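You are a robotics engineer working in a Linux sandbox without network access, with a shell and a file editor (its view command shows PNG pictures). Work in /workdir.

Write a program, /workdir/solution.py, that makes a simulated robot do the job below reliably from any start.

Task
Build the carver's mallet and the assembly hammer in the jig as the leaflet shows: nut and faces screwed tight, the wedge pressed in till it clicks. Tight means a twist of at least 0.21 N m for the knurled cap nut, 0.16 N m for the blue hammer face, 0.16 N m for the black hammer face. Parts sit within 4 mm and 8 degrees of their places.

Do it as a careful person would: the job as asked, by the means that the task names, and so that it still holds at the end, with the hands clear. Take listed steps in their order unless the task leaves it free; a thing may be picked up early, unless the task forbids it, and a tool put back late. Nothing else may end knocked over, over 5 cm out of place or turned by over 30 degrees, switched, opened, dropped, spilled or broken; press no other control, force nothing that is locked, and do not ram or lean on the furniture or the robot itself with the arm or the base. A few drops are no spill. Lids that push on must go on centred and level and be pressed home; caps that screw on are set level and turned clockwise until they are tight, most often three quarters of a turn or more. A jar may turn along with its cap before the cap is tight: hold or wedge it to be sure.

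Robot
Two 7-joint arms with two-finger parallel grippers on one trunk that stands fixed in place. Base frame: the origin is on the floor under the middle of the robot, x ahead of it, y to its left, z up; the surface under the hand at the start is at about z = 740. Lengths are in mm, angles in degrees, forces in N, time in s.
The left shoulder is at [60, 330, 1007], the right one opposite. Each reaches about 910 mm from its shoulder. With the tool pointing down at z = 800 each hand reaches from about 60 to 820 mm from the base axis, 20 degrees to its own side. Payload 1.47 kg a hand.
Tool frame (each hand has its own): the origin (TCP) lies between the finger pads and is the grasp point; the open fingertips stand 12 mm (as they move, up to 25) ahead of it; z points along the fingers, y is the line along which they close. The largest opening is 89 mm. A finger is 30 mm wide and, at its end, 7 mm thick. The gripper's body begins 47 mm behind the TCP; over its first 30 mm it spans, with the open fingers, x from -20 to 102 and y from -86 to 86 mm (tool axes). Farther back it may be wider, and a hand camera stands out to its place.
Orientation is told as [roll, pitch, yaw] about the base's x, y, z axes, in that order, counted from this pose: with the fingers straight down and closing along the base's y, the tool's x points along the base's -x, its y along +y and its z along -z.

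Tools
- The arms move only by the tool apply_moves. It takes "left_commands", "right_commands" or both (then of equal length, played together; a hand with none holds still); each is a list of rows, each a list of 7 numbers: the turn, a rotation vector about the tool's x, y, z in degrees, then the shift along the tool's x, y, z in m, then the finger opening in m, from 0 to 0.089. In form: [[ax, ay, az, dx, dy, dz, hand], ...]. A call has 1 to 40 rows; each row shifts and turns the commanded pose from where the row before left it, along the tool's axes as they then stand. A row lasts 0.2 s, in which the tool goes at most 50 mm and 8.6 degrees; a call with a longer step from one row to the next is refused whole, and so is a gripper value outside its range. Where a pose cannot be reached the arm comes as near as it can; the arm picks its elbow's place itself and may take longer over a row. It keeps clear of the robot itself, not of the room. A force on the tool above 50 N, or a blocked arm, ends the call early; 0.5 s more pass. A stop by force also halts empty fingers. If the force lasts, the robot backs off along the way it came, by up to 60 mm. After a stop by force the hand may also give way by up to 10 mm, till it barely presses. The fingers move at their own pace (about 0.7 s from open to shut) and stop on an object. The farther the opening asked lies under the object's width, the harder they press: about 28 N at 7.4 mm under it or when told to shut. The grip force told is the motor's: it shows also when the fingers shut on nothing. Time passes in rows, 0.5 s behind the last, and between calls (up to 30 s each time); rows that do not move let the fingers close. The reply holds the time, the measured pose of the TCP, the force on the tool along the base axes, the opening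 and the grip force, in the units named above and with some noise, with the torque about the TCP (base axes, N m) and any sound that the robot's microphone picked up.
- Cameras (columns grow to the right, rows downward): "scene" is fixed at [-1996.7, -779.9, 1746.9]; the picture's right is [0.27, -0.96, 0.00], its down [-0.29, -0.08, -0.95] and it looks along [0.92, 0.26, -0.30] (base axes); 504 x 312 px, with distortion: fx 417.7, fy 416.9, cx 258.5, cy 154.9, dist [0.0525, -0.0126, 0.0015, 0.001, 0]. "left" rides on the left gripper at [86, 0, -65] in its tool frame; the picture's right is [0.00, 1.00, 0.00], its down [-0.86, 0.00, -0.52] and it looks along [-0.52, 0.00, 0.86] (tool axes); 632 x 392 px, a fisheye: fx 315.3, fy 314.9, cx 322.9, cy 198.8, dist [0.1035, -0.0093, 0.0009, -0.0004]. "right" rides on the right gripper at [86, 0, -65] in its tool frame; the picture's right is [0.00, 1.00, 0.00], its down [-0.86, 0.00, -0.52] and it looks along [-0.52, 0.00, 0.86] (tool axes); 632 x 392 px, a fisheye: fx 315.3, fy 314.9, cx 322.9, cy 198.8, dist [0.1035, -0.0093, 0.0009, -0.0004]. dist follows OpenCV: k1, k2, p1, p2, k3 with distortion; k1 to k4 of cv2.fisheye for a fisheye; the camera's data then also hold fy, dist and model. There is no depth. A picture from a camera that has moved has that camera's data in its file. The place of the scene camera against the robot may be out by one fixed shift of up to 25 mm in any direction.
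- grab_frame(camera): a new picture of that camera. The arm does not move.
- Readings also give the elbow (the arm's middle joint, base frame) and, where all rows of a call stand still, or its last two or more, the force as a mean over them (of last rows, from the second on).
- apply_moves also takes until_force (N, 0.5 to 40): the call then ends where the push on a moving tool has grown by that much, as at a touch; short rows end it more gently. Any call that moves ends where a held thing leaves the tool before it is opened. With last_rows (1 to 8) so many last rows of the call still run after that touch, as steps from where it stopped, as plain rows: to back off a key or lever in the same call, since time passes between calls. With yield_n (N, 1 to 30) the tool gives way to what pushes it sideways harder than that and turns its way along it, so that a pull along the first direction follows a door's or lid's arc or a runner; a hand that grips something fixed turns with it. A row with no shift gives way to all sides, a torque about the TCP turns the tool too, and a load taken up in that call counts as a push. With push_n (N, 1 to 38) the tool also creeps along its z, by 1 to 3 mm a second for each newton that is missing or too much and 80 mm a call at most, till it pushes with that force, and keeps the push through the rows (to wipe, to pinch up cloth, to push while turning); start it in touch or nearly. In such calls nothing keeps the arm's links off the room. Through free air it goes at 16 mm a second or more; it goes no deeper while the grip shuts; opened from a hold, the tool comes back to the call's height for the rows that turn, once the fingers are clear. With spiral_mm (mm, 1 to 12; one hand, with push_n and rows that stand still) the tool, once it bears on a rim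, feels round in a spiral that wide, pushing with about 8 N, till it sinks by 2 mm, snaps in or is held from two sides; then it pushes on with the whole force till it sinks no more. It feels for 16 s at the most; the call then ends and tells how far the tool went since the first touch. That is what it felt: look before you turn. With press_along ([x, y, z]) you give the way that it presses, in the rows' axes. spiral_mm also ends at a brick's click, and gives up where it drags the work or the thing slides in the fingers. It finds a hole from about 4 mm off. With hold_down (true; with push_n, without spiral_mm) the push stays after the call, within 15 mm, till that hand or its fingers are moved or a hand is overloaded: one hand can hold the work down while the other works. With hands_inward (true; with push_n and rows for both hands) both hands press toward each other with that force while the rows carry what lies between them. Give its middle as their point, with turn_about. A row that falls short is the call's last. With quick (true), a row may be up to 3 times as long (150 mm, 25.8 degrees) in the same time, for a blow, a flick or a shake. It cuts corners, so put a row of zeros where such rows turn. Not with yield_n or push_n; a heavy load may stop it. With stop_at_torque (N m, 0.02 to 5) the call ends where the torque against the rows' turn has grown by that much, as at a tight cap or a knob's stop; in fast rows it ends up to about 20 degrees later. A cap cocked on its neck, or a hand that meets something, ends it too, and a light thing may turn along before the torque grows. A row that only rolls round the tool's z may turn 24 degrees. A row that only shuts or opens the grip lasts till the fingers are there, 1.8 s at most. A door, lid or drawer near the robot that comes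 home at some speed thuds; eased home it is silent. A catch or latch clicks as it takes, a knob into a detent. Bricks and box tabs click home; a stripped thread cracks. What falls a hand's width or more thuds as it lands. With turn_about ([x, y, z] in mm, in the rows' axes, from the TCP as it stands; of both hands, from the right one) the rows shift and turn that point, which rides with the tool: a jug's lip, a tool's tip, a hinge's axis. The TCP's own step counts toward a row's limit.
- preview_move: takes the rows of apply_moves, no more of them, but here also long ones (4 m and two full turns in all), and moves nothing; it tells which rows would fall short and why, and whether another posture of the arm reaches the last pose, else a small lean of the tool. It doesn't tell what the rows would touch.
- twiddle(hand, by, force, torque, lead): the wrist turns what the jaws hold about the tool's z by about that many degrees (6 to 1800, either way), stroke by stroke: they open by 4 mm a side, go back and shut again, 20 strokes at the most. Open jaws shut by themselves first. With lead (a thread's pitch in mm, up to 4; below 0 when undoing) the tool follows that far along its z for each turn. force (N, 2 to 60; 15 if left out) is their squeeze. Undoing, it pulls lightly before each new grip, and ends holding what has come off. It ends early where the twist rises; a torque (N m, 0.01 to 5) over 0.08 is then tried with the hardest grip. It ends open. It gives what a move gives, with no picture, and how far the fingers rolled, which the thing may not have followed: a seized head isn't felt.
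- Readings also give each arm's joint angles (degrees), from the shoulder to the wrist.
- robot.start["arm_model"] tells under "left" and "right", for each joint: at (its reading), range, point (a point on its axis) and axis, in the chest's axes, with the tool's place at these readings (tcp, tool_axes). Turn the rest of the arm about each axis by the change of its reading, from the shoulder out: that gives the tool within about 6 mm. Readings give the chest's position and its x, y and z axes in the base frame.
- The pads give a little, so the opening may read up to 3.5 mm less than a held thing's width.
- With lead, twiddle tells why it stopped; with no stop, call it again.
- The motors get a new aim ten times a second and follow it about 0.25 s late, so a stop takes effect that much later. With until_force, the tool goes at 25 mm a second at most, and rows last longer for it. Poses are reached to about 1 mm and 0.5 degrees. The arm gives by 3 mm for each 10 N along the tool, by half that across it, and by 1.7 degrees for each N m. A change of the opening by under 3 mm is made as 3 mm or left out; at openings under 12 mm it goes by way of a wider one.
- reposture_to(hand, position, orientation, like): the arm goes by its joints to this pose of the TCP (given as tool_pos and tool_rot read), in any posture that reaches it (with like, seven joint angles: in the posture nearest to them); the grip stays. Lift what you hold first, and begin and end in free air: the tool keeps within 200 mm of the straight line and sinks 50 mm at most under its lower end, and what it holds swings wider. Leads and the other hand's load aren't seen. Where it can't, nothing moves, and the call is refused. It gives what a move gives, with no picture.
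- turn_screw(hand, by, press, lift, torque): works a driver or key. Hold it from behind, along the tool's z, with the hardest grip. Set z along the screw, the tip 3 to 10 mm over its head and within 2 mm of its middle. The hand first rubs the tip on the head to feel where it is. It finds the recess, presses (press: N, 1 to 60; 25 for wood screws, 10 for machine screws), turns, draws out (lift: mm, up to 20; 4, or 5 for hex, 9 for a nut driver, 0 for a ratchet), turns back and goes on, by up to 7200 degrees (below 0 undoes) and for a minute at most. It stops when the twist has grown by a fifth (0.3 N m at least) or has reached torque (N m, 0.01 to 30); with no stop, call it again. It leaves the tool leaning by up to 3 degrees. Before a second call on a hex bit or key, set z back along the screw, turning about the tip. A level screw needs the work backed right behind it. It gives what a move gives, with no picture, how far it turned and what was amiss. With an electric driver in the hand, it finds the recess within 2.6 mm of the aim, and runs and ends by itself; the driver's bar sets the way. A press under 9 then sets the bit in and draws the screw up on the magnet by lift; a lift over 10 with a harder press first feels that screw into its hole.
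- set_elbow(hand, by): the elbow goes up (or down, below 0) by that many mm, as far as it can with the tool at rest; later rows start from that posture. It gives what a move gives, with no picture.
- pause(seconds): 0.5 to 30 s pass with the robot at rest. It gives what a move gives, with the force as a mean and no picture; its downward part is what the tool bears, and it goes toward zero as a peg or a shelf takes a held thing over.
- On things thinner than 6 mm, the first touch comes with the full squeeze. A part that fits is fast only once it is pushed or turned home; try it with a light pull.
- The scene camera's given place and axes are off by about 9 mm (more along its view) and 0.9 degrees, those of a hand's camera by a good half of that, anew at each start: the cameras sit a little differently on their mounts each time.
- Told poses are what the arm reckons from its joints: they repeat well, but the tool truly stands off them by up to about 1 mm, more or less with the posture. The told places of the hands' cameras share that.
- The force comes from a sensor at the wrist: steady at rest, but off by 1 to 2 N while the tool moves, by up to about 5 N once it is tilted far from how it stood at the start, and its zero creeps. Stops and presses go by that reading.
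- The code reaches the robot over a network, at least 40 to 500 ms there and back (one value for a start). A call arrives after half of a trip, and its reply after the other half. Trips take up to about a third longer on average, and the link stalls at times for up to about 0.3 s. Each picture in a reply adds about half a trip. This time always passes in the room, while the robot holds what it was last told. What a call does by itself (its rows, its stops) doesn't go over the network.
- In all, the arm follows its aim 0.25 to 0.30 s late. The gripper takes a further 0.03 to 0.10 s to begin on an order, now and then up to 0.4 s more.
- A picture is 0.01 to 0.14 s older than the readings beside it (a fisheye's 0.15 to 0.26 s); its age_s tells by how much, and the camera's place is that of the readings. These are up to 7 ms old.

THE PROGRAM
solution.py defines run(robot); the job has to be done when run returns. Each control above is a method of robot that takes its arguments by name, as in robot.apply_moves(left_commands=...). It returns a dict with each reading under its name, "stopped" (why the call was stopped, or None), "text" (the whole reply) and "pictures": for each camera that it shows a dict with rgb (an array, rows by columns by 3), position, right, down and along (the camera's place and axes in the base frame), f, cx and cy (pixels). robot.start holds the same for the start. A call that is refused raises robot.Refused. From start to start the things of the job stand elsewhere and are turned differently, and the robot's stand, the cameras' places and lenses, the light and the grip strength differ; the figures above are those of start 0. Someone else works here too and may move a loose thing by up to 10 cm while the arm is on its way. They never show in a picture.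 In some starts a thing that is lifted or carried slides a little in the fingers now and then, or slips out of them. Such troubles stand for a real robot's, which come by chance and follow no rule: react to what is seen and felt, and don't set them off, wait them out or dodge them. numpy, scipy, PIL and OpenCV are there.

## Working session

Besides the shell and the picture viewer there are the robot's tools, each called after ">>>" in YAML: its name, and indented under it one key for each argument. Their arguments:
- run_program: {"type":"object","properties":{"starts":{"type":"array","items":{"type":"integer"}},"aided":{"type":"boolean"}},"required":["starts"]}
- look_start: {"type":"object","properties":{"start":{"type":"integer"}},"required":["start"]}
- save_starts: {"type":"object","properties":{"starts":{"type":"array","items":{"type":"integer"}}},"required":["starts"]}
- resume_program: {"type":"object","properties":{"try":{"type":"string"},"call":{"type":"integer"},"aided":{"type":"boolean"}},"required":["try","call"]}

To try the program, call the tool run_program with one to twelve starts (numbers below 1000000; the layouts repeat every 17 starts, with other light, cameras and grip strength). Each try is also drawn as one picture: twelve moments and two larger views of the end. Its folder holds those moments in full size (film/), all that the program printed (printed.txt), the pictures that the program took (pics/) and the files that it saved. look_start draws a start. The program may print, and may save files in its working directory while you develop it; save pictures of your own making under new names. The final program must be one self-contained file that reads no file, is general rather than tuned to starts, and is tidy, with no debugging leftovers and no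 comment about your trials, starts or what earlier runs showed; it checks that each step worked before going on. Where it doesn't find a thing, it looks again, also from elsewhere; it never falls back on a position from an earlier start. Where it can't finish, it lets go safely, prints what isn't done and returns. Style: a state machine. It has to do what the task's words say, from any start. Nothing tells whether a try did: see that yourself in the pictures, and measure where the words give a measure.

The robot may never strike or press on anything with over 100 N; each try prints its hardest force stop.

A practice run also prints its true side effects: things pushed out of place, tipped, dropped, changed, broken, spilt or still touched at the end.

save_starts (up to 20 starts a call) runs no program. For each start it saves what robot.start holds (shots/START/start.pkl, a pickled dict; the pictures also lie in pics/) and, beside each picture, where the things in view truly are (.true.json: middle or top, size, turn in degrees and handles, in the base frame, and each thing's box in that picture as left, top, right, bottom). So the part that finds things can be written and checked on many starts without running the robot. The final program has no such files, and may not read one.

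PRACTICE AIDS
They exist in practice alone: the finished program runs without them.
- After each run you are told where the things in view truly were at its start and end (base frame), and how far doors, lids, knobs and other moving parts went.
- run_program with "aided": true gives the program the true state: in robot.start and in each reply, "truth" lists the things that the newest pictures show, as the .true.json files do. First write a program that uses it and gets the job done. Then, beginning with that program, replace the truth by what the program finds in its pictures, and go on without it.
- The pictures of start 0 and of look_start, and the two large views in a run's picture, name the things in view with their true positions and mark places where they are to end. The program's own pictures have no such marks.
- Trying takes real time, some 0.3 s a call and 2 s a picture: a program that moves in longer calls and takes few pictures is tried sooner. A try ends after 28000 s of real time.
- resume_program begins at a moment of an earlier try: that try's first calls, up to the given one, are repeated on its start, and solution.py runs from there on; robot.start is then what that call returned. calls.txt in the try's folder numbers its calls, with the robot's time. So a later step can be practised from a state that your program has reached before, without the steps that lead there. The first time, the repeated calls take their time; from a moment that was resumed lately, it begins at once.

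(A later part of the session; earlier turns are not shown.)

>>> run_program:
  starts: [89,90,91,92,93,94,95,96,97,98,99,100]
  aided: true

```text
start 89: the program ran to its end; ended at 3081 s after 1621 calls; force stops 0; side effects: mallet nut on the floor; mallet nut was dropped, not set down; hammer barrel was dropped, not set down; picture: runs/028_start89/film.png
truly, at the start (base frame, mm): round mallet handle middle [522.0, 180.0, 770.0], turned -91.0 degrees; brass cone middle [463.0, 363.0, 747.0], turned -113.0 degrees; brown head ring middle [362.0, 159.0, 746.0], turned 15.0 degrees; cream head ring middle [559.0, 506.0, 749.0], turned -112.0 degrees; red head ring middle [688.0, 197.0, 745.0], turned 68.0 degrees; yellow head ring middle [574.0, 289.0, 749.0], turned 59.0 degrees; black head ring middle [736.0, -8.0, 745.0], turned -11.0 degrees; orange head ring middle [347.0, 281.0, 748.0], turned -4.0 degrees; brass disc middle [372.0, 11.0, 744.0], turned -16.0 degrees; oval hammer handle middle [552.0, -185.0, 767.0], turned -81.0 degrees; oval steel collar middle [388.0, -87.0, 746.0], turned -135.0 degrees; banded hammer head middle [521.0, -367.0, 762.0], turned 12.0 degrees; knurled cap nut middle [421.0, 75.0, 750.0], turned 94.0 degrees; red wedge middle [717.0, -116.0, 747.0], turned 115.0 degrees; blue hammer face middle [425.0, -398.0, 752.0], turned -132.0 degrees; black hammer face middle [743.0, -281.0, 752.0], turned -128.0 degrees
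truly, at the end (base frame, mm): round mallet handle middle [620.0, 70.0, 869.0], turned 157.0 degrees; brass cone middle [602.0, 269.0, 757.0], turned -152.0 degrees; brown head ring middle [362.0, 159.0, 746.0], turned 15.0 degrees; cream head ring middle [559.0, 506.0, 749.0], turned -112.0 degrees; red head ring middle [686.0, 193.0, 745.0], turned 72.0 degrees; yellow head ring middle [569.0, 288.0, 749.0], turned 57.0 degrees; black head ring middle [777.0, 54.0, 745.0], turned 23.0 degrees; orange head ring middle [347.0, 281.0, 748.0], turned -4.0 degrees; brass disc middle [400.0, 36.0, 744.0], turned 143.0 degrees; oval hammer handle middle [525.0, -69.0, 870.0], turned -88.0 degrees; oval steel collar middle [532.0, -150.0, 746.0], turned -172.0 degrees; banded hammer head middle [573.0, -262.0, 762.0], turned 22.0 degrees; red wedge middle [691.0, -105.0, 747.0], turned 95.0 degrees; blue hammer face middle [449.0, -386.0, 752.0], turned -126.0 degrees; black hammer face middle [431.0, 306.0, 752.0], turned -10.0 degrees; slotted block middle [420.0, -300.0, 752.0], turned -90.0 degrees
drops

start 90: the program did not end by itself; ended at 1471 s after 836 calls; force stops 0; side effects: hammer blue is still touched; picture: runs/028_start90/film.png
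truly, at the start (base frame, mm): round mallet handle middle [481.0, 111.0, 770.0], turned -80.0 degrees; brass cone middle [396.0, 439.0, 747.0], turned 175.0 degrees; brown head ring middle [578.0, 393.0, 746.0], turned -138.0 degrees; cream head ring middle [680.0, 359.0, 749.0], turned -54.0 degrees; red head ring middle [353.0, 305.0, 745.0], turned -33.0 degrees; yellow head ring middle [505.0, 216.0, 749.0], turned -103.0 degrees; black head ring middle [526.0, 312.0, 745.0], turned -3.0 degrees; orange head ring middle [443.0, 350.0, 748.0], turned 8.0 degrees; brass disc middle [658.0, 125.0, 744.0], turned 78.0 degrees; oval hammer handle middle [648.0, -236.0, 767.0], turned -91.0 degrees; oval steel collar middle [793.0, -58.0, 746.0], turned -50.0 degrees; banded hammer head middle [504.0, -374.0, 762.0], turned 42.0 degrees; knurled cap nut middle [368.0, 227.0, 750.0], turned -74.0 degrees; red wedge middle [619.0, -403.0, 747.0], turned 145.0 degrees; blue hammer face middle [697.0, -411.0, 752.0], turned 127.0 degrees; black hammer face middle [585.0, -322.0, 752.0], turned -91.0 degrees
truly, at the end (base frame, mm): round mallet handle middle [620.0, 21.0, 869.0], turned 152.0 degrees; brass cone middle [620.0, 21.0, 877.0], turned 136.0 degrees; brown head ring middle [620.0, 21.0, 890.0], turned 158.0 degrees; cream head ring middle [620.0, 21.0, 905.0], turned -87.0 degrees; red head ring middle [620.0, 21.0, 919.0], turned -143.0 degrees; yellow head ring middle [620.0, 21.0, 933.0], turned -166.0 degrees; black head ring middle [620.0, 21.0, 947.0], turned 8.0 degrees; orange head ring middle [620.0, 21.0, 960.0], turned -86.0 degrees; brass disc middle [621.0, 21.0, 972.0], turned 73.0 degrees; oval hammer handle middle [525.0, -119.0, 870.0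], turned -92.0 degrees; oval steel collar middle [525.0, -119.0, 938.0], turned -92.0 degrees; banded hammer head middle [525.0, -119.0, 966.0], turned -124.0 degrees; knurled cap nut middle [620.0, 21.0, 986.0], turned 3.0 degrees; red wedge middle [525.0, -119.0, 986.0], turned 87.0 degrees; blue hammer face middle [523.0, -217.0, 966.0], turned -180.0 degrees; black hammer face middle [525.0, -63.0, 966.0], turned -180.0 degrees
regrip

start 91: the program did not end by itself; ended at 2381 s after 1139 calls; force stops 0; side effects: none; picture: runs/028_start91/film.png
truly, at the start (base frame, mm): round mallet handle middle [527.0, 228.0, 770.0], turned -88.0 degrees; brass cone middle [546.0, 299.0, 747.0], turned -17.0 degrees; brown head ring middle [582.0, 419.0, 746.0], turned 160.0 degrees; cream head ring middle [428.0, 408.0, 749.0], turned 2.0 degrees; red head ring middle [427.0, 320.0, 745.0], turned 176.0 degrees; yellow head ring middle [711.0, 87.0, 749.0], turned -3.0 degrees; black head ring middle [741.0, 185.0, 745.0], turned -27.0 degrees; orange head ring middle [672.0, 440.0, 748.0], turned -168.0 degrees; brass disc middle [365.0, 128.0, 744.0], turned -8.0 degrees; oval hammer handle middle [586.0, -147.0, 767.0], turned -93.0 degrees; oval steel collar middle [406.0, -82.0, 746.0], turned 33.0 degrees; banded hammer head middle [531.0, -279.0, 762.0], turned 43.0 degrees; knurled cap nut middle [417.0, 50.0, 750.0], turned -44.0 degrees; red wedge middle [430.0, -151.0, 747.0], turned -97.0 degrees; blue hammer face middle [604.0, -412.0, 752.0], turned 86.0 degrees; black hammer face middle [650.0, -267.0, 752.0], turned -114.0 degrees
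truly, at the end (base frame, mm): round mallet handle middle [620.0, 120.0, 869.0], turned 156.0 degrees; brass cone middle [546.0, 299.0, 747.0], turned -17.0 degrees; brown head ring middle [582.0, 419.0, 746.0], turned 160.0 degrees; cream head ring middle [428.0, 408.0, 749.0], turned 2.0 degrees; red head ring middle [427.0, 320.0, 745.0], turned 176.0 degrees; yellow head ring middle [711.0, 87.0, 749.0], turned -3.0 degrees; black head ring middle [741.0, 185.0, 745.0], turned -27.0 degrees; orange head ring middle [672.0, 440.0, 748.0], turned -168.0 degrees; brass disc middle [362.0, 132.0, 744.0], turned -10.0 degrees; oval hammer handle middle [525.0, -20.0, 870.0], turned -89.0 degrees; oval steel collar middle [550.0, -74.0, 754.0], turned 46.0 degrees; banded hammer head middle [562.0, -283.0, 762.0], turned -1.0 degrees; knurled cap nut middle [417.0, 50.0, 750.0], turned -44.0 degrees; red wedge middle [627.0, -363.0, 747.0], turned 130.0 degrees; blue hammer face middle [591.0, -419.0, 752.0], turned 88.0 degrees; black hammer face middle [420.0, -20.0, 752.0], turned -122.0 degrees
drops

start 92: the program did not end by itself; ended at 2794 s after 1419 calls; force stops 0; side effects: mallet nut on the floor; hammer barrel on the floor; mallet nut was dropped, not set down; hammer barrel was dropped, not set down; picture: runs/028_start92/film.png
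truly, at the start (base frame, mm): round mallet handle middle [384.0, 129.0, 770.0], turned -87.0 degrees; brass cone middle [332.0, 268.0, 747.0], turned 164.0 degrees; brown head ring middle [364.0, 453.0, 746.0], turned 4.0 degrees; cream head ring middle [672.0, 32.0, 749.0], turned -109.0 degrees; red head ring middle [256.0, 263.0, 745.0], turned -110.0 degrees; yellow head ring middle [620.0, 118.0, 749.0], turned 158.0 degrees; black head ring middle [457.0, 239.0, 745.0], turned -74.0 degrees; orange head ring middle [535.0, 356.0, 748.0], turned -15.0 degrees; brass disc middle [321.0, 46.0, 744.0], turned 77.0 degrees; oval hammer handle middle [433.0, -214.0, 767.0], turned -92.0 degrees; oval steel collar middle [277.0, -276.0, 746.0], turned 22.0 degrees; banded hammer head middle [437.0, -359.0, 762.0], turned 30.0 degrees; knurled cap nut middle [314.0, -40.0, 750.0], turned -115.0 degrees; red wedge middle [358.0, -290.0, 747.0], turned 59.0 degrees; blue hammer face middle [532.0, -470.0, 752.0], turned 96.0 degrees; black hammer face middle [564.0, -280.0, 752.0], turned -90.0 degrees
truly, at the end (base frame, mm): round mallet handle middle [520.0, 20.0, 869.0], turned 126.0 degrees; brass cone middle [332.0, 268.0, 747.0], turned 164.0 degrees; brown head ring middle [540.0, 443.0, 746.0], turned -54.0 degrees; cream head ring middle [672.0, 32.0, 749.0], turned -109.0 degrees; red head ring middle [317.0, 265.0, 759.0], turned -117.0 degrees; yellow head ring middle [620.0, 118.0, 749.0], turned 158.0 degrees; black head ring middle [457.0, 239.0, 745.0], turned -74.0 degrees; orange head ring middle [535.0, 358.0, 748.0], turned -16.0 degrees; brass disc middle [321.0, 46.0, 744.0], turned 77.0 degrees; oval hammer handle middle [425.0, -120.0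, 870.0], turned 92.0 degrees; oval steel collar middle [661.0, -301.0, 746.0], turned 146.0 degrees; banded hammer head middle [194.0, -503.0, 22.0], turned -177.0 degrees; red wedge middle [540.0, 177.0, 747.0], turned -90.0 degrees; blue hammer face middle [468.0, -445.0, 752.0], turned 90.0 degrees; black hammer face middle [393.0, 77.0, 760.0], turned -48.0 degrees; slotted block middle [320.0, -350.0, 752.0], turned -90.0 degrees
drops

start 93: the program ran to its end; ended at 3324 s after 1709 calls; force stops 0; side effects: hammer collar on the floor; picture: runs/028_start93/film.png
truly, at the start (base frame, mm): round mallet handle middle [552.0, 78.0, 770.0], turned -97.0 degrees; brass cone middle [501.0, 421.0, 747.0], turned -69.0 degrees; brown head ring middle [751.0, 321.0, 746.0], turned 20.0 degrees; cream head ring middle [773.0, 1.0, 749.0], turned -85.0 degrees; red head ring middle [471.0, 193.0, 745.0], turned -109.0 degrees; yellow head ring middle [776.0, -142.0, 749.0], turned -66.0 degrees; black head ring middle [595.0, 239.0, 745.0], turned -131.0 degrees; orange head ring middle [747.0, 133.0, 748.0], turned -18.0 degrees; brass disc middle [463.0, -16.0, 744.0], turned -29.0 degrees; oval hammer handle middle [540.0, -274.0, 767.0], turned -102.0 degrees; oval steel collar middle [447.0, -186.0, 746.0], turned 148.0 degrees; banded hammer head middle [554.0, -402.0, 762.0], turned 24.0 degrees; knurled cap nut middle [468.0, -95.0, 750.0], turned 98.0 degrees; red wedge middle [653.0, -572.0, 747.0], turned 121.0 degrees; blue hammer face middle [686.0, -474.0, 752.0], turned 83.0 degrees; black hammer face middle [706.0, -391.0, 752.0], turned -102.0 degrees
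truly, at the end (base frame, mm): round mallet handle middle [670.0, -30.0, 869.0], turned -68.0 degrees; brass cone middle [595.0, 431.0, 747.0], turned -64.0 degrees; brown head ring middle [751.0, 321.0, 746.0], turned 20.0 degrees; cream head ring middle [773.0, 1.0, 749.0], turned -85.0 degrees; red head ring middle [472.0, 215.0, 745.0], turned -142.0 degrees; yellow head ring middle [432.0, -88.0, 749.0], turned 143.0 degrees; black head ring middle [595.0, 239.0, 745.0], turned -131.0 degrees; orange head ring middle [747.0, 133.0, 748.0], turned -18.0 degrees; brass disc middle [463.0, -16.0, 744.0], turned -29.0 degrees; oval hammer handle middle [575.0, -169.0, 870.0], turned -88.0 degrees; banded hammer head middle [529.0, -395.0, 762.0], turned 16.0 degrees; knurled cap nut middle [561.0, -79.0, 762.0], turned 50.0 degrees; red wedge middle [580.0, 341.0, 747.0], turned 90.0 degrees; blue hammer face middle [563.0, 161.0, 752.0], turned 111.0 degrees; black hammer face middle [499.0, 282.0, 752.0], turned -173.0 degrees; slotted block middle [467.0, -400.0, 752.0], turned -93.0 degrees
drops

start 94: the program did not end by itself; ended at 2395 s after 1365 calls; force stops 0; side effects: none; picture: runs/028_start94/film.png
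truly, at the start (base frame, mm): round mallet handle middle [473.0, 140.0, 770.0], turned -87.0 degrees; brass cone middle [346.0, 17.0, 747.0], turned -146.0 degrees; brown head ring middle [320.0, 266.0, 746.0], turned -117.0 degrees; cream head ring middle [643.0, 172.0, 749.0], turned 128.0 degrees; red head ring middle [468.0, 374.0, 745.0], turned -149.0 degrees; yellow head ring middle [555.0, 216.0, 749.0], turned -90.0 degrees; black head ring middle [569.0, 301.0, 745.0], turned -32.0 degrees; orange head ring middle [453.0, 233.0, 748.0], turned 34.0 degrees; brass disc middle [311.0, 118.0, 744.0], turned -172.0 degrees; oval hammer handle middle [431.0, -225.0, 767.0], turned -80.0 degrees; oval steel collar middle [669.0, -132.0, 746.0], turned -102.0 degrees; banded hammer head middle [458.0, -370.0, 762.0], turned 23.0 degrees; knurled cap nut middle [348.0, -85.0, 750.0], turned 108.0 degrees; red wedge middle [472.0, -489.0, 747.0], turned -134.0 degrees; blue hammer face middle [721.0, -373.0, 752.0], turned -153.0 degrees; black hammer face middle [664.0, -269.0, 752.0], turned -93.0 degrees
truly, at the end (base frame, mm): round mallet handle middle [570.0, 20.0, 869.0], turned 141.0 degrees; brass cone middle [346.0, 17.0, 747.0], turned -146.0 degrees; brown head ring middle [320.0, 266.0, 746.0], turned -117.0 degrees; cream head ring middle [643.0, 172.0, 749.0], turned 128.0 degrees; red head ring middle [468.0, 374.0, 745.0], turned -149.0 degrees; yellow head ring middle [555.0, 216.0, 749.0], turned -90.0 degrees; black head ring middle [569.0, 301.0, 745.0], turned -32.0 degrees; orange head ring middle [453.0, 233.0, 748.0], turned 34.0 degrees; brass disc middle [311.0, 118.0, 744.0], turned -172.0 degrees; oval hammer handle middle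 [475.0, -120.0, 870.0], turned 92.0 degrees; banded hammer head middle [471.0, -252.0, 768.0], turned 90.0 degrees; knurled cap nut middle [348.0, -85.0, 750.0], turned 108.0 degrees; red wedge middle [579.0, -261.0, 747.0], turned 92.0 degrees; blue hammer face middle [557.0, -345.0, 752.0], turned -148.0 degrees; black hammer face middle [340.0, -157.0, 752.0], turned 166.0 degrees; slotted block middle [370.0, -350.0, 752.0], turned -90.0 degrees
drops

start 95: the program ran to its end; ended at 3273 s after 1714 calls; force stops 0; side effects: mallet disc was dropped, not set down; mallet cone was dropped, not set down; hammer barrel was dropped, not set down; mallet nut was dropped, not set down; picture: runs/028_start95/film.png
truly, at the start (base frame, mm): round mallet handle middle [525.0, 167.0, 770.0], turned -80.0 degrees; brass cone middle [403.0, 439.0, 747.0], turned 102.0 degrees; brown head ring middle [477.0, 478.0, 746.0], turned 128.0 degrees; cream head ring middle [505.0, 355.0, 749.0], turned 106.0 degrees; red head ring middle [393.0, 297.0, 745.0], turned -151.0 degrees; yellow head ring middle [667.0, 279.0, 749.0], turned -159.0 degrees; black head ring middle [668.0, 410.0, 745.0], turned -150.0 degrees; orange head ring middle [505.0, 258.0, 748.0], turned 169.0 degrees; brass disc middle [358.0, 213.0, 744.0], turned 105.0 degrees; oval hammer handle middle [495.0, -192.0, 767.0], turned -94.0 degrees; oval steel collar middle [740.0, -95.0, 746.0], turned -114.0 degrees; banded hammer head middle [506.0, -309.0, 762.0], turned 7.0 degrees; knurled cap nut middle [361.0, -113.0, 750.0], turned -29.0 degrees; red wedge middle [396.0, 68.0, 747.0], turned 65.0 degrees; blue hammer face middle [692.0, -306.0, 752.0], turned 47.0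 degrees; black hammer face middle [590.0, -311.0, 752.0], turned -101.0 degrees
truly, at the end (base frame, mm): round mallet handle middle [620.0, 70.0, 869.0], turned 155.0 degrees; brass cone middle [559.0, 388.0, 747.0], turned 74.0 degrees; brown head ring middle [477.0, 478.0, 746.0], turned 128.0 degrees; cream head ring middle [505.0, 355.0, 749.0], turned 106.0 degrees; red head ring middle [573.0, 258.0, 745.0], turned 177.0 degrees; yellow head ring middle [667.0, 279.0, 749.0], turned -159.0 degrees; black head ring middle [668.0, 410.0, 745.0], turned -150.0 degrees; orange head ring middle [505.0, 258.0, 748.0], turned 169.0 degrees; brass disc middle [535.0, 202.0, 749.0], turned 56.0 degrees; oval hammer handle middle [525.0, -70.0, 870.0], turned -87.0 degrees; oval steel collar middle [561.0, 7.0, 758.0], turned 27.0 degrees; banded hammer head middle [551.0, -270.0, 762.0], turned -130.0 degrees; knurled cap nut middle [420.0, -99.0, 750.0], turned 178.0 degrees; red wedge middle [402.0, -43.0, 747.0], turned -46.0 degrees; blue hammer face middle [672.0, -318.0, 752.0], turned 53.0 degrees; black hammer face middle [387.0, 43.0, 752.0], turned 79.0 degrees
drops

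start 96: the program ran to its end; ended at 3686 s after 1929 calls; force stops 0; side effects: none; picture: runs/028_start96/film.png
truly, at the start (base frame, mm): round mallet handle middle [472.0, 130.0, 770.0], turned -91.0 degrees; brass cone middle [346.0, 224.0, 747.0], turned -162.0 degrees; brown head ring middle [456.0, 398.0, 746.0], turned 113.0 degrees; cream head ring middle [713.0, -55.0, 749.0], turned 11.0 degrees; red head ring middle [305.0, 148.0, 745.0], turned 87.0 degrees; yellow head ring middle [357.0, 25.0, 749.0], turned -144.0 degrees; black head ring middle [659.0, 169.0, 745.0], turned -90.0 degrees; orange head ring middle [552.0, 247.0, 748.0], turned 121.0 degrees; brass disc middle [301.0, -69.0, 744.0], turned -84.0 degrees; oval hammer handle middle [472.0, -234.0, 767.0], turned -110.0 degrees; oval steel collar middle [390.0, -74.0, 746.0], turned 161.0 degrees; banded hammer head middle [492.0, -397.0, 762.0], turned 9.0 degrees; knurled cap nut middle [299.0, -149.0, 750.0], turned 103.0 degrees; red wedge middle [301.0, -384.0, 747.0], turned 42.0 degrees; blue hammer face middle [716.0, -425.0, 752.0], turned 2.0 degrees; black hammer face middle [643.0, -258.0, 752.0], turned -130.0 degrees
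truly, at the end (base frame, mm): round mallet handle middle [570.0, 20.0, 869.0], turned 140.0 degrees; brass cone middle [410.0, 321.0, 747.0], turned 168.0 degrees; brown head ring middle [589.0, -392.0, 746.0], turned 85.0 degrees; cream head ring middle [713.0, -55.0, 749.0], turned 11.0 degrees; red head ring middle [305.0, 148.0, 745.0], turned 87.0 degrees; yellow head ring middle [357.0, 25.0, 749.0], turned -144.0 degrees; black head ring middle [663.0, 176.0, 745.0], turned -81.0 degrees; orange head ring middle [563.0, 242.0, 748.0], turned -170.0 degrees; brass disc middle [301.0, -69.0, 744.0], turned -84.0 degrees; oval hammer handle middle [475.0, -120.0, 870.0], turned 92.0 degrees; oval steel collar middle [360.0, -120.0, 746.0], turned -92.0 degrees; banded hammer head middle [499.0, -305.0, 765.0], turned 70.0 degrees; knurled cap nut middle [561.0, 358.0, 750.0], turned 174.0 degrees; red wedge middle [620.0, -245.0, 747.0], turned 81.0 degrees; blue hammer face middle [462.0, 215.0, 752.0], turned -41.0 degrees; black hammer face middle [690.0, 260.0, 752.0], turned -108.0 degrees
drops

start 97: the program ran to its end; ended at 3878 s after 1860 calls; force stops 0; side effects: none; picture: runs/028_start97/film.png
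truly, at the start (base frame, mm): round mallet handle middle [572.0, 75.0, 770.0], turned -79.0 degrees; brass cone middle [750.0, 44.0, 747.0], turned -8.0 degrees; brown head ring middle [613.0, 366.0, 746.0], turned -122.0 degrees; cream head ring middle [790.0, -33.0, 749.0], turned 3.0 degrees; red head ring middle [573.0, 268.0, 745.0], turned -94.0 degrees; yellow head ring middle [597.0, 169.0, 749.0], turned -178.0 degrees; black head ring middle [660.0, 252.0, 745.0], turned -21.0 degrees; orange head ring middle [748.0, 296.0, 748.0], turned 165.0 degrees; brass disc middle [449.0, -81.0, 744.0], turned -36.0 degrees; oval hammer handle middle [604.0, -262.0, 767.0], turned -92.0 degrees; oval steel collar middle [741.0, -461.0, 746.0], turned 7.0 degrees; banded hammer head middle [587.0, -390.0, 762.0], turned 38.0 degrees; knurled cap nut middle [428.0, 186.0, 750.0], turned 52.0 degrees; red wedge middle [787.0, -330.0, 747.0], turned 96.0 degrees; blue hammer face middle [498.0, -524.0, 752.0], turned 173.0 degrees; black hammer face middle [675.0, -359.0, 752.0], turned -88.0 degrees
truly, at the end (base frame, mm): round mallet handle middle [670.0, -30.0, 869.0], turned -70.0 degrees; brass cone middle [749.0, 102.0, 747.0], turned 6.0 degrees; brown head ring middle [613.0, 366.0, 746.0], turned -122.0 degrees; cream head ring middle [790.0, -33.0, 749.0], turned 3.0 degrees; red head ring middle [683.0, 176.0, 745.0], turned -89.0 degrees; yellow head ring middle [597.0, 161.0, 749.0], turned -175.0 degrees; black head ring middle [660.0, 252.0, 745.0], turned -21.0 degrees; orange head ring middle [748.0, 296.0, 748.0], turned 165.0 degrees; brass disc middle [567.0, -68.0, 756.0], turned -26.0 degrees; oval hammer handle middle [575.0, -170.0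, 870.0], turned -88.0 degrees; oval steel collar middle [444.0, 218.0, 746.0], turned -119.0 degrees; banded hammer head middle [523.0, -397.0, 762.0], turned 0.0 degrees; knurled cap nut middle [521.0, 320.0, 750.0], turned 140.0 degrees; red wedge middle [440.0, -178.0, 747.0], turned -46.0 degrees; blue hammer face middle [500.0, 158.0, 752.0], turned 47.0 degrees; black hammer face middle [417.0, 4.0, 752.0], turned 88.0 degrees
drops

start 98: the program ran to its end; ended at 3125 s after 1605 calls; force stops 0; side effects: mallet disc was dropped, not set down; mallet cone was dropped, not set down; hammer barrel was dropped, not set down; mallet nut was dropped, not set down; picture: runs/028_start98/film.png
truly, at the start (base frame, mm): round mallet handle middle [523.0, 230.0, 770.0], turned -91.0 degrees; brass cone middle [391.0, 81.0, 747.0], turned 104.0 degrees; brown head ring middle [708.0, 319.0, 746.0], turned -107.0 degrees; cream head ring middle [761.0, -43.0, 749.0], turned -152.0 degrees; red head ring middle [598.0, 325.0, 745.0], turned 176.0 degrees; yellow head ring middle [465.0, 453.0, 749.0], turned -63.0 degrees; black head ring middle [618.0, 446.0, 745.0], turned -83.0 degrees; orange head ring middle [371.0, 537.0, 748.0], turned -169.0 degrees; brass disc middle [456.0, 313.0, 744.0], turned 37.0 degrees; oval hammer handle middle [499.0, -131.0, 767.0], turned -96.0 degrees; oval steel collar middle [393.0, 156.0, 746.0], turned -44.0 degrees; banded hammer head middle [511.0, -259.0, 762.0], turned 13.0 degrees; knurled cap nut middle [402.0, -30.0, 750.0], turned 127.0 degrees; red wedge middle [589.0, -232.0, 747.0], turned -3.0 degrees; blue hammer face middle [586.0, -323.0, 752.0], turned -6.0 degrees; black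 hammer face middle [726.0, -198.0, 752.0], turned -75.0 degrees
truly, at the end (base frame, mm): round mallet handle middle [620.0, 120.0, 869.0], turned 156.0 degrees; brass cone middle [456.0, 55.0, 753.0], turned 53.0 degrees; brown head ring middle [712.0, 363.0, 746.0], turned -115.0 degrees; cream head ring middle [761.0, -43.0, 749.0], turned -152.0 degrees; red head ring middle [598.0, 325.0, 745.0], turned 176.0 degrees; yellow head ring middle [465.0, 453.0, 749.0], turned -63.0 degrees; black head ring middle [618.0, 446.0, 745.0], turned -83.0 degrees; orange head ring middle [371.0, 537.0, 748.0], turned -169.0 degrees; brass disc middle [689.0, 200.0, 744.0], turned 68.0 degrees; oval hammer handle middle [525.0, -20.0, 870.0], turned -88.0 degrees; oval steel collar middle [622.0, -213.0, 758.0], turned 99.0 degrees; banded hammer head middle [467.0, -197.0, 762.0], turned -175.0 degrees; knurled cap nut middle [486.0, 70.0, 762.0], turned 3.0 degrees; red wedge middle [650.0, -121.0, 747.0], turned -17.0 degrees; blue hammer face middle [568.0, -314.0, 752.0], turned -12.0 degrees; black hammer face middle [459.0, 180.0, 760.0], turned 49.0 degrees
drops

start 99: the program ran to its end; ended at 7668 s after 3626 calls; force stops 0; side effects: hammer barrel was dropped, not set down; mallet cone was dropped, not set down; mallet nut was dropped, not set down; picture: runs/028_start99/film.png
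truly, at the start (base frame, mm): round mallet handle middle [547.0, 138.0, 770.0], turned -91.0 degrees; brass cone middle [617.0, 316.0, 747.0], turned 72.0 degrees; brown head ring middle [694.0, 257.0, 746.0], turned -65.0 degrees; cream head ring middle [388.0, 362.0, 749.0], turned -64.0 degrees; red head ring middle [489.0, 270.0, 745.0], turned -80.0 degrees; yellow head ring middle [715.0, 117.0, 749.0], turned -6.0 degrees; black head ring middle [616.0, 234.0, 745.0], turned -178.0 degrees; orange head ring middle [726.0, -101.0, 748.0], turned -105.0 degrees; brass disc middle [396.0, 21.0, 744.0], turned 175.0 degrees; oval hammer handle middle [484.0, -244.0, 767.0], turned -91.0 degrees; oval steel collar middle [377.0, 257.0, 746.0], turned 99.0 degrees; banded hammer head middle [510.0, -408.0, 762.0], turned 39.0 degrees; knurled cap nut middle [529.0, 203.0, 750.0], turned 92.0 degrees; red wedge middle [594.0, -379.0, 747.0], turned -109.0 degrees; blue hammer face middle [676.0, -247.0, 752.0], turned 82.0 degrees; black hammer face middle [712.0, -330.0, 752.0], turned -61.0 degrees
truly, at the end (base frame, mm): round mallet handle middle [620.0, 20.0, 869.0], turned 156.0 degrees; brass cone middle [387.0, 77.0, 747.0], turned 151.0 degrees; brown head ring middle [694.0, 257.0, 746.0], turned -65.0 degrees; cream head ring middle [388.0, 362.0, 749.0], turned -64.0 degrees; red head ring middle [425.0, 262.0, 745.0], turned -107.0 degrees; yellow head ring middle [715.0, 117.0, 749.0], turned -6.0 degrees; black head ring middle [636.0, 190.0, 745.0], turned 175.0 degrees; orange head ring middle [726.0, -101.0, 748.0], turned -105.0 degrees; brass disc middle [450.0, -19.0, 751.0], turned 157.0 degrees; oval hammer handle middle [525.0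, -120.0, 870.0], turned -88.0 degrees; oval steel collar middle [533.0, 161.0, 752.0], turned 123.0 degrees; banded hammer head middle [541.0, 407.0, 762.0], turned 179.0 degrees; knurled cap nut middle [565.0, 174.0, 751.0], turned 39.0 degrees; red wedge middle [579.0, -338.0, 747.0], turned -61.0 degrees; blue hammer face middle [396.0, -76.0, 752.0], turned 16.0 degrees; black hammer face middle [400.0, -157.0, 752.0], turned 47.0 degrees
drops

start 100: the program did not end by itself; ended at 1117 s after 643 calls; force stops 0; side effects: none; picture: runs/028_start100/film.png
truly, at the start (base frame, mm): round mallet handle middle [535.0, 174.0, 770.0], turned -93.0 degrees; brass cone middle [712.0, 318.0, 747.0], turned 144.0 degrees; brown head ring middle [616.0, 366.0, 746.0], turned 108.0 degrees; cream head ring middle [705.0, 219.0, 749.0], turned 31.0 degrees; red head ring middle [601.0, 279.0, 745.0], turned -17.0 degrees; yellow head ring middle [699.0, 60.0, 749.0], turned 138.0 degrees; black head ring middle [514.0, 277.0, 745.0], turned 116.0 degrees; orange head ring middle [403.0, 293.0, 748.0], turned 132.0 degrees; brass disc middle [363.0, 147.0, 744.0], turned -28.0 degrees; oval hammer handle middle [554.0, -200.0, 767.0], turned -83.0 degrees; oval steel collar middle [389.0, 63.0, 746.0], turned -98.0 degrees; banded hammer head middle [517.0, -340.0, 762.0], turned 8.0 degrees; knurled cap nut middle [422.0, -67.0, 750.0], turned 135.0 degrees; red wedge middle [340.0, -281.0, 747.0], turned 64.0 degrees; blue hammer face middle [736.0, -260.0, 752.0], turned -179.0 degrees; black hammer face middle [595.0, -302.0, 752.0], turned -115.0 degrees
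truly, at the end (base frame, mm): round mallet handle middle [620.0, 70.0, 869.0], turned 156.0 degrees; brass cone middle [712.0, 318.0, 747.0], turned 144.0 degrees; brown head ring middle [616.0, 366.0, 746.0], turned 108.0 degrees; cream head ring middle [705.0, 219.0, 749.0], turned 31.0 degrees; red head ring middle [601.0, 279.0, 745.0], turned -17.0 degrees; yellow head ring middle [699.0, 60.0, 749.0], turned 138.0 degrees; black head ring middle [514.0, 277.0, 745.0], turned 116.0 degrees; orange head ring middle [403.0, 293.0, 748.0], turned 132.0 degrees; brass disc middle [363.0, 147.0, 744.0], turned -28.0 degrees; oval hammer handle middle [525.0, -70.0, 870.0], turned -87.0 degrees; oval steel collar middle [573.0, -215.0, 752.0], turned 6.0 degrees; banded hammer head middle [399.0, -139.0, 762.0], turned -177.0 degrees; knurled cap nut middle [422.0, -67.0, 750.0], turned 135.0 degrees; red wedge middle [678.0, -354.0, 747.0], turned -13.0 degrees; blue hammer face middle [664.0, -199.0, 752.0], turned -109.0 degrees; black hammer face middle [418.0, -5.0, 752.0], turned 7.0 degrees
drops
```

```bash
cd /workdir; ls; ls runs 2>/dev/null | tail -30
```

```text
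a5.py
a6.py
a7.py
a8.py
a9.py
ba0.pkl
ba0.py
cal0.pkl
cal1.pkl
cal5.pkl
cam.py
dev.py
drops
ds.py
dv.py
e1.py
e10.py
e11.py
e2.py
e3.py
e4.py
e5.py
e6.py
e7.py
e8.py
e9.py
ed.py
ev.sh
hops.pkl
kin.py
layouts.pkl
layouts.py
lean.pkl
lg.sh
lk.pkl
meet.pkl
mk.py
mkdrops.py
mock.py
mont.py
o0
o1
o1.txt
o2.txt
o3.txt
o4.txt
pics
runs
shots
sm.sh
solution.py
src
src_v5
src_v6
src_v7
start0
sv.py
t.py
t1.py
t10.py
t11.py
t12.py
t13.py
t14.py
t15.py
t16.py
t17.py
t18.py
t19.py
t2.py
t20.py
t21.py
t22.py
t23.py
t24.py
t3.py
t4.py
t5.py
t6.py
t7.py
t8.py
tab.py
tdet.py
tdet2.py
tfall.py
tfall2.py
tfar.py
tm.py
tmeet.py
tplan.py
trisk.py
tseat.py
ttrav.py
v
x1.py
x2.py
x3.py
x_drop.py
x_drop2.py
x_inj.py
x_mix.py
x_regrip.py
xlib.py
026_start71
026_start72
026_start73
026_start74
026_start75
026_start76
027_start77
027_start78
027_start79
027_start80
027_start81
027_start82
027_start83
027_start84
027_start85
027_start86
027_start87
027_start88
028_start100
028_start89
028_start90
028_start91
028_start92
028_start93
028_start94
028_start95
028_start96
028_start97
028_start98
028_start99
```

```bash
cd /workdir; for s in 90 91 92 94 100 89; do echo "=== $s"; ls runs/028_start$s; echo; tail -n 5 runs/028_start$s/printed.txt | cut -c1-300; echo ---; tail -n 4 runs/028_start$s/calls.txt | cut -c1-250; echo ---; tail -n 8 runs/028_start$s/log.txt | cut -c1-250; done
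```

```text
=== 90
calls.txt
film
film.png
log.txt
pics
printed.txt
solution.py

regrip
---
833 1460.6 s apply_moves
834 1465.5 s reposture_to
835 1470.2 s pause
836 1471.1 s grab_frame
---
== bring blue face right tilt 0 after call 830 cpu 100
831 1439.6 apply r 7  [583.7, -339.1, 816.7] F [-0.6, 0.4, -0.2] M [-0.07, -0.09, 0.01] o 45.6 24.6 q [-22  36  13  95  20  71 -21]
832 1443.5 repos r   [570.9, -327.2, 821.6] F [-0.4, 0.2, -0.3] M [-0.05, -0.07, 0.01] o 45.6 24.3 q [-12  35  -1  96  32  76 -31]
833 1460.6 apply r 11  [524.2, -233.2, 965.6] F [-0.4, 0.9, -0.3] M [-0.03, -0.01, -0.02] o 45.6 24.0 q [-32  26  14 117  71  97 -82]
834 1465.5 repos r   [523.9, -233.0, 965.9] F [-0.2, 0.6, -0.4] M [-0.02, -0.02, 0.0] o 45.6 24.1 q [-19  25   0 117  74 102 -84]
   # travel 19 off [-1. -0.  1.  0. -0. -0.  0.] 
835 1470.2 pause r   [523.9, -233.0, 965.9] F [-0.2, 0.7, -0.4] M [-0.01, -0.02, 0.0] o 45.6 24.1 
836 pic right view 92
=== 91
calls.txt
film
film.png
log.txt
pics
printed.txt
solution.py

drops
---
1136 2375.9 s apply_moves
1137 2377.2 s pause
1138 2377.5 s grab_frame
1139 2380.4 s apply_moves
---
1133 2372.0 repos l   [442.9, 371.0, 1041.2] F [-0.4, -0.1, -0.1] M [-0.02, -0.06, 0.04] o 87.9 0.0 q [ -9 -26   2 132   2  64  -8]
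   # travel 6 off [-0. -0.  0. -0.  0.  0.  0.] 
1134 2373.4 pause l   [442.9, 371.0, 1041.2] F [-0.2, -0.2, -0.4] M [0.0, -0.02, 0.05] o 87.9 0.0 
1135 pic left view 175
1136 2375.9 apply l 5  [603.1, 370.0, 1040.6] F [-0.3, 0.2, -0.4] M [-0.04, -0.07, 0.03] o 87.9 0.0 q [ -6 -10   2 132   8  21 -11]
   # travel 5 off [-5. -0.  5. -0.  2.  0. -1.] 
1137 2377.2 pause l   [603.0, 370.0, 1040.8] F [0.0, 0.1, -0.5] M [-0.03, -0.05, 0.05] o 87.9 0.0 
1138 pic left view 176
=== 92
calls.txt
film
film.png
log.txt
pics
printed.txt
solution.py

drops
---
1416 2788.0 s grab_frame
1417 2792.1 s apply_moves
1418 2793.4 s pause
1419 2793.6 s grab_frame
---
1414 pic right view 206
1415 2787.8 pause r   [250.6, -468.0, 871.9] F [0.6, -0.2, 0.6] M [0.01, 0.07, -0.03] o 88.1 0.1 
1416 pic right view 207
1417 2792.1 apply r 15  [209.8, -470.9, 870.4] F [1.1, -0.4, 0.1] M [0.05, 0.15, -0.03] o 88.1 0.1 q [ 11 -20 -43 149 161 -47 -66]
   # travel 15 off [ 1. -1. -1.  0. -1.  0.  2.] 
1418 2793.4 pause r   [209.3, -471.0, 870.4] F [1.2, -0.5, 0.1] M [0.05, 0.17, -0.03] o 88.1 0.1 
1419 pic right view 208
   # located brass cone 0.494 [ 218.43 -438.46  758.49] tilt 59.852 5
=== 94
calls.txt
film
film.png
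log.txt
pics
printed.txt
solution.py

drops
---
1362 2392.4 s apply_moves
1363 2393.4 s reposture_to
1364 2394.6 s pause
1365 2394.6 s grab_frame
---
1360 2387.6 apply r 4  [383.1, -652.8, 1188.5] F [0.1, -0.5, -3.8] M [-0.27, -0.43, 0.07] o 88.5 0.1 q [-26 -39  -9 143  90   0 -32]
1361 2388.7 repos r   [375.4, -662.3, 1177.3] F [0.0, -0.2, -3.8] M [-0.28, -0.43, 0.04] o 88.5 0.1 q [ -9 -42 -21 143  89 -11 -32]
1362 2392.4 apply r 15  [257.9, -546.8, 879.6] F [-1.6, -0.6, -1.1] M [0.08, -0.2, 0.0] o 88.0 0.1 q [ 55 -32 -83 133 142 -57 -48]
1363 2393.4 repos r   [258.4, -546.2, 880.1] F [-1.7, -0.8, -1.1] M [0.12, -0.21, 0.0] o 88.5 0.0 q [ 57 -44 -79 135 132 -65 -37]
   # travel 34 off [-0.  0. -0. -0.  0. -0. -1.] 
1364 2394.6 pause r   [258.3, -546.2, 880.0] F [-1.5, -0.8, -1.1] M [0.12, -0.18, 0.0] o 88.5 0.2 
1365 pic right view 202
   # located collar 0.38 [ 268.12 -496.16  756.74] tilt 98.717 5
=== 100
calls.txt
film
film.png
log.txt
pics
printed.txt
solution.py

drops
---
640 1113.4 s grab_frame
641 1115.5 s apply_moves
642 1116.6 s pause
643 1116.6 s grab_frame
---
638 1112.3 repos r   [563.5, -96.4, 1040.7] F [0.0, 0.0, -0.3] M [0.02, -0.02, 0.0] o 87.7 0.0 q [ 30  -6  -1 124 -35  32  54]
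   # travel 8 off [-3.  0.  3.  0.  0. -0.  0.] 
639 1113.3 pause r   [563.4, -96.3, 1040.9] F [0.3, -0.1, -0.4] M [0.02, 0.01, 0.0] o 87.7 0.2 
640 pic right view 102
641 1115.5 apply r 6  [402.7, -96.0, 1041.2] F [0.2, 0.0, -0.3] M [0.01, 0.03, -0.01] o 87.7 0.1 q [ 40 -19  -2 126  -8  65  40]
   # travel 6 off [ 2. -0. -1.  0. -1. -0.  0.] 
642 1116.6 pause r   [402.5, -96.0, 1041.1] F [0.1, 0.0, -0.3] M [0.0, 0.01, 0.0] o 87.7 0.1 
643 pic right view 103
=== 89
calls.txt
dump.pkl
film
film.png
log.txt
pics
printed.txt
solution.py

drops
---
1618 3074.8 s grab_frame
1619 3078.1 s apply_moves
1620 3079.3 s reposture_to
1621 3081.1 s apply_moves
---
   # TAKE brass cone True [602.11 269.2  756.37] 61.826 TRUE ([602.0, 269.0, 757.0], 61)
== choose  after call 1618 cpu 611
== finish brass cone left tilt 38 after call 1618 cpu 611
1619 3078.1 apply l 11  [445.4, 489.2, 1051.7] F [0.9, -1.4, 0.1] M [0.19, 0.12, -0.03] o 64.4 0.1 q [ -5  -8 -14 110  -7  83  -7]
1620 3079.3 repos l   [423.9, 500.8, 1065.3] F [1.3, -1.6, 0.6] M [0.23, 0.18, -0.03] o 64.4 0.0 q [-22 -11  -1 112  -4  84  -7]
1621 3081.1 apply l 4  [329.5, 520.1, 1099.2] F [0.6, -1.6, 0.4] M [0.23, 0.09, -0.01] o 64.4 0.0 q [-27 -28  -6 122  -3  87   3]
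   # travel 16 off [ 7. -0. -6. -0. -3.  0.  3.] 
== report brass cone left tilt 38 after call 1621 cpu 611
```

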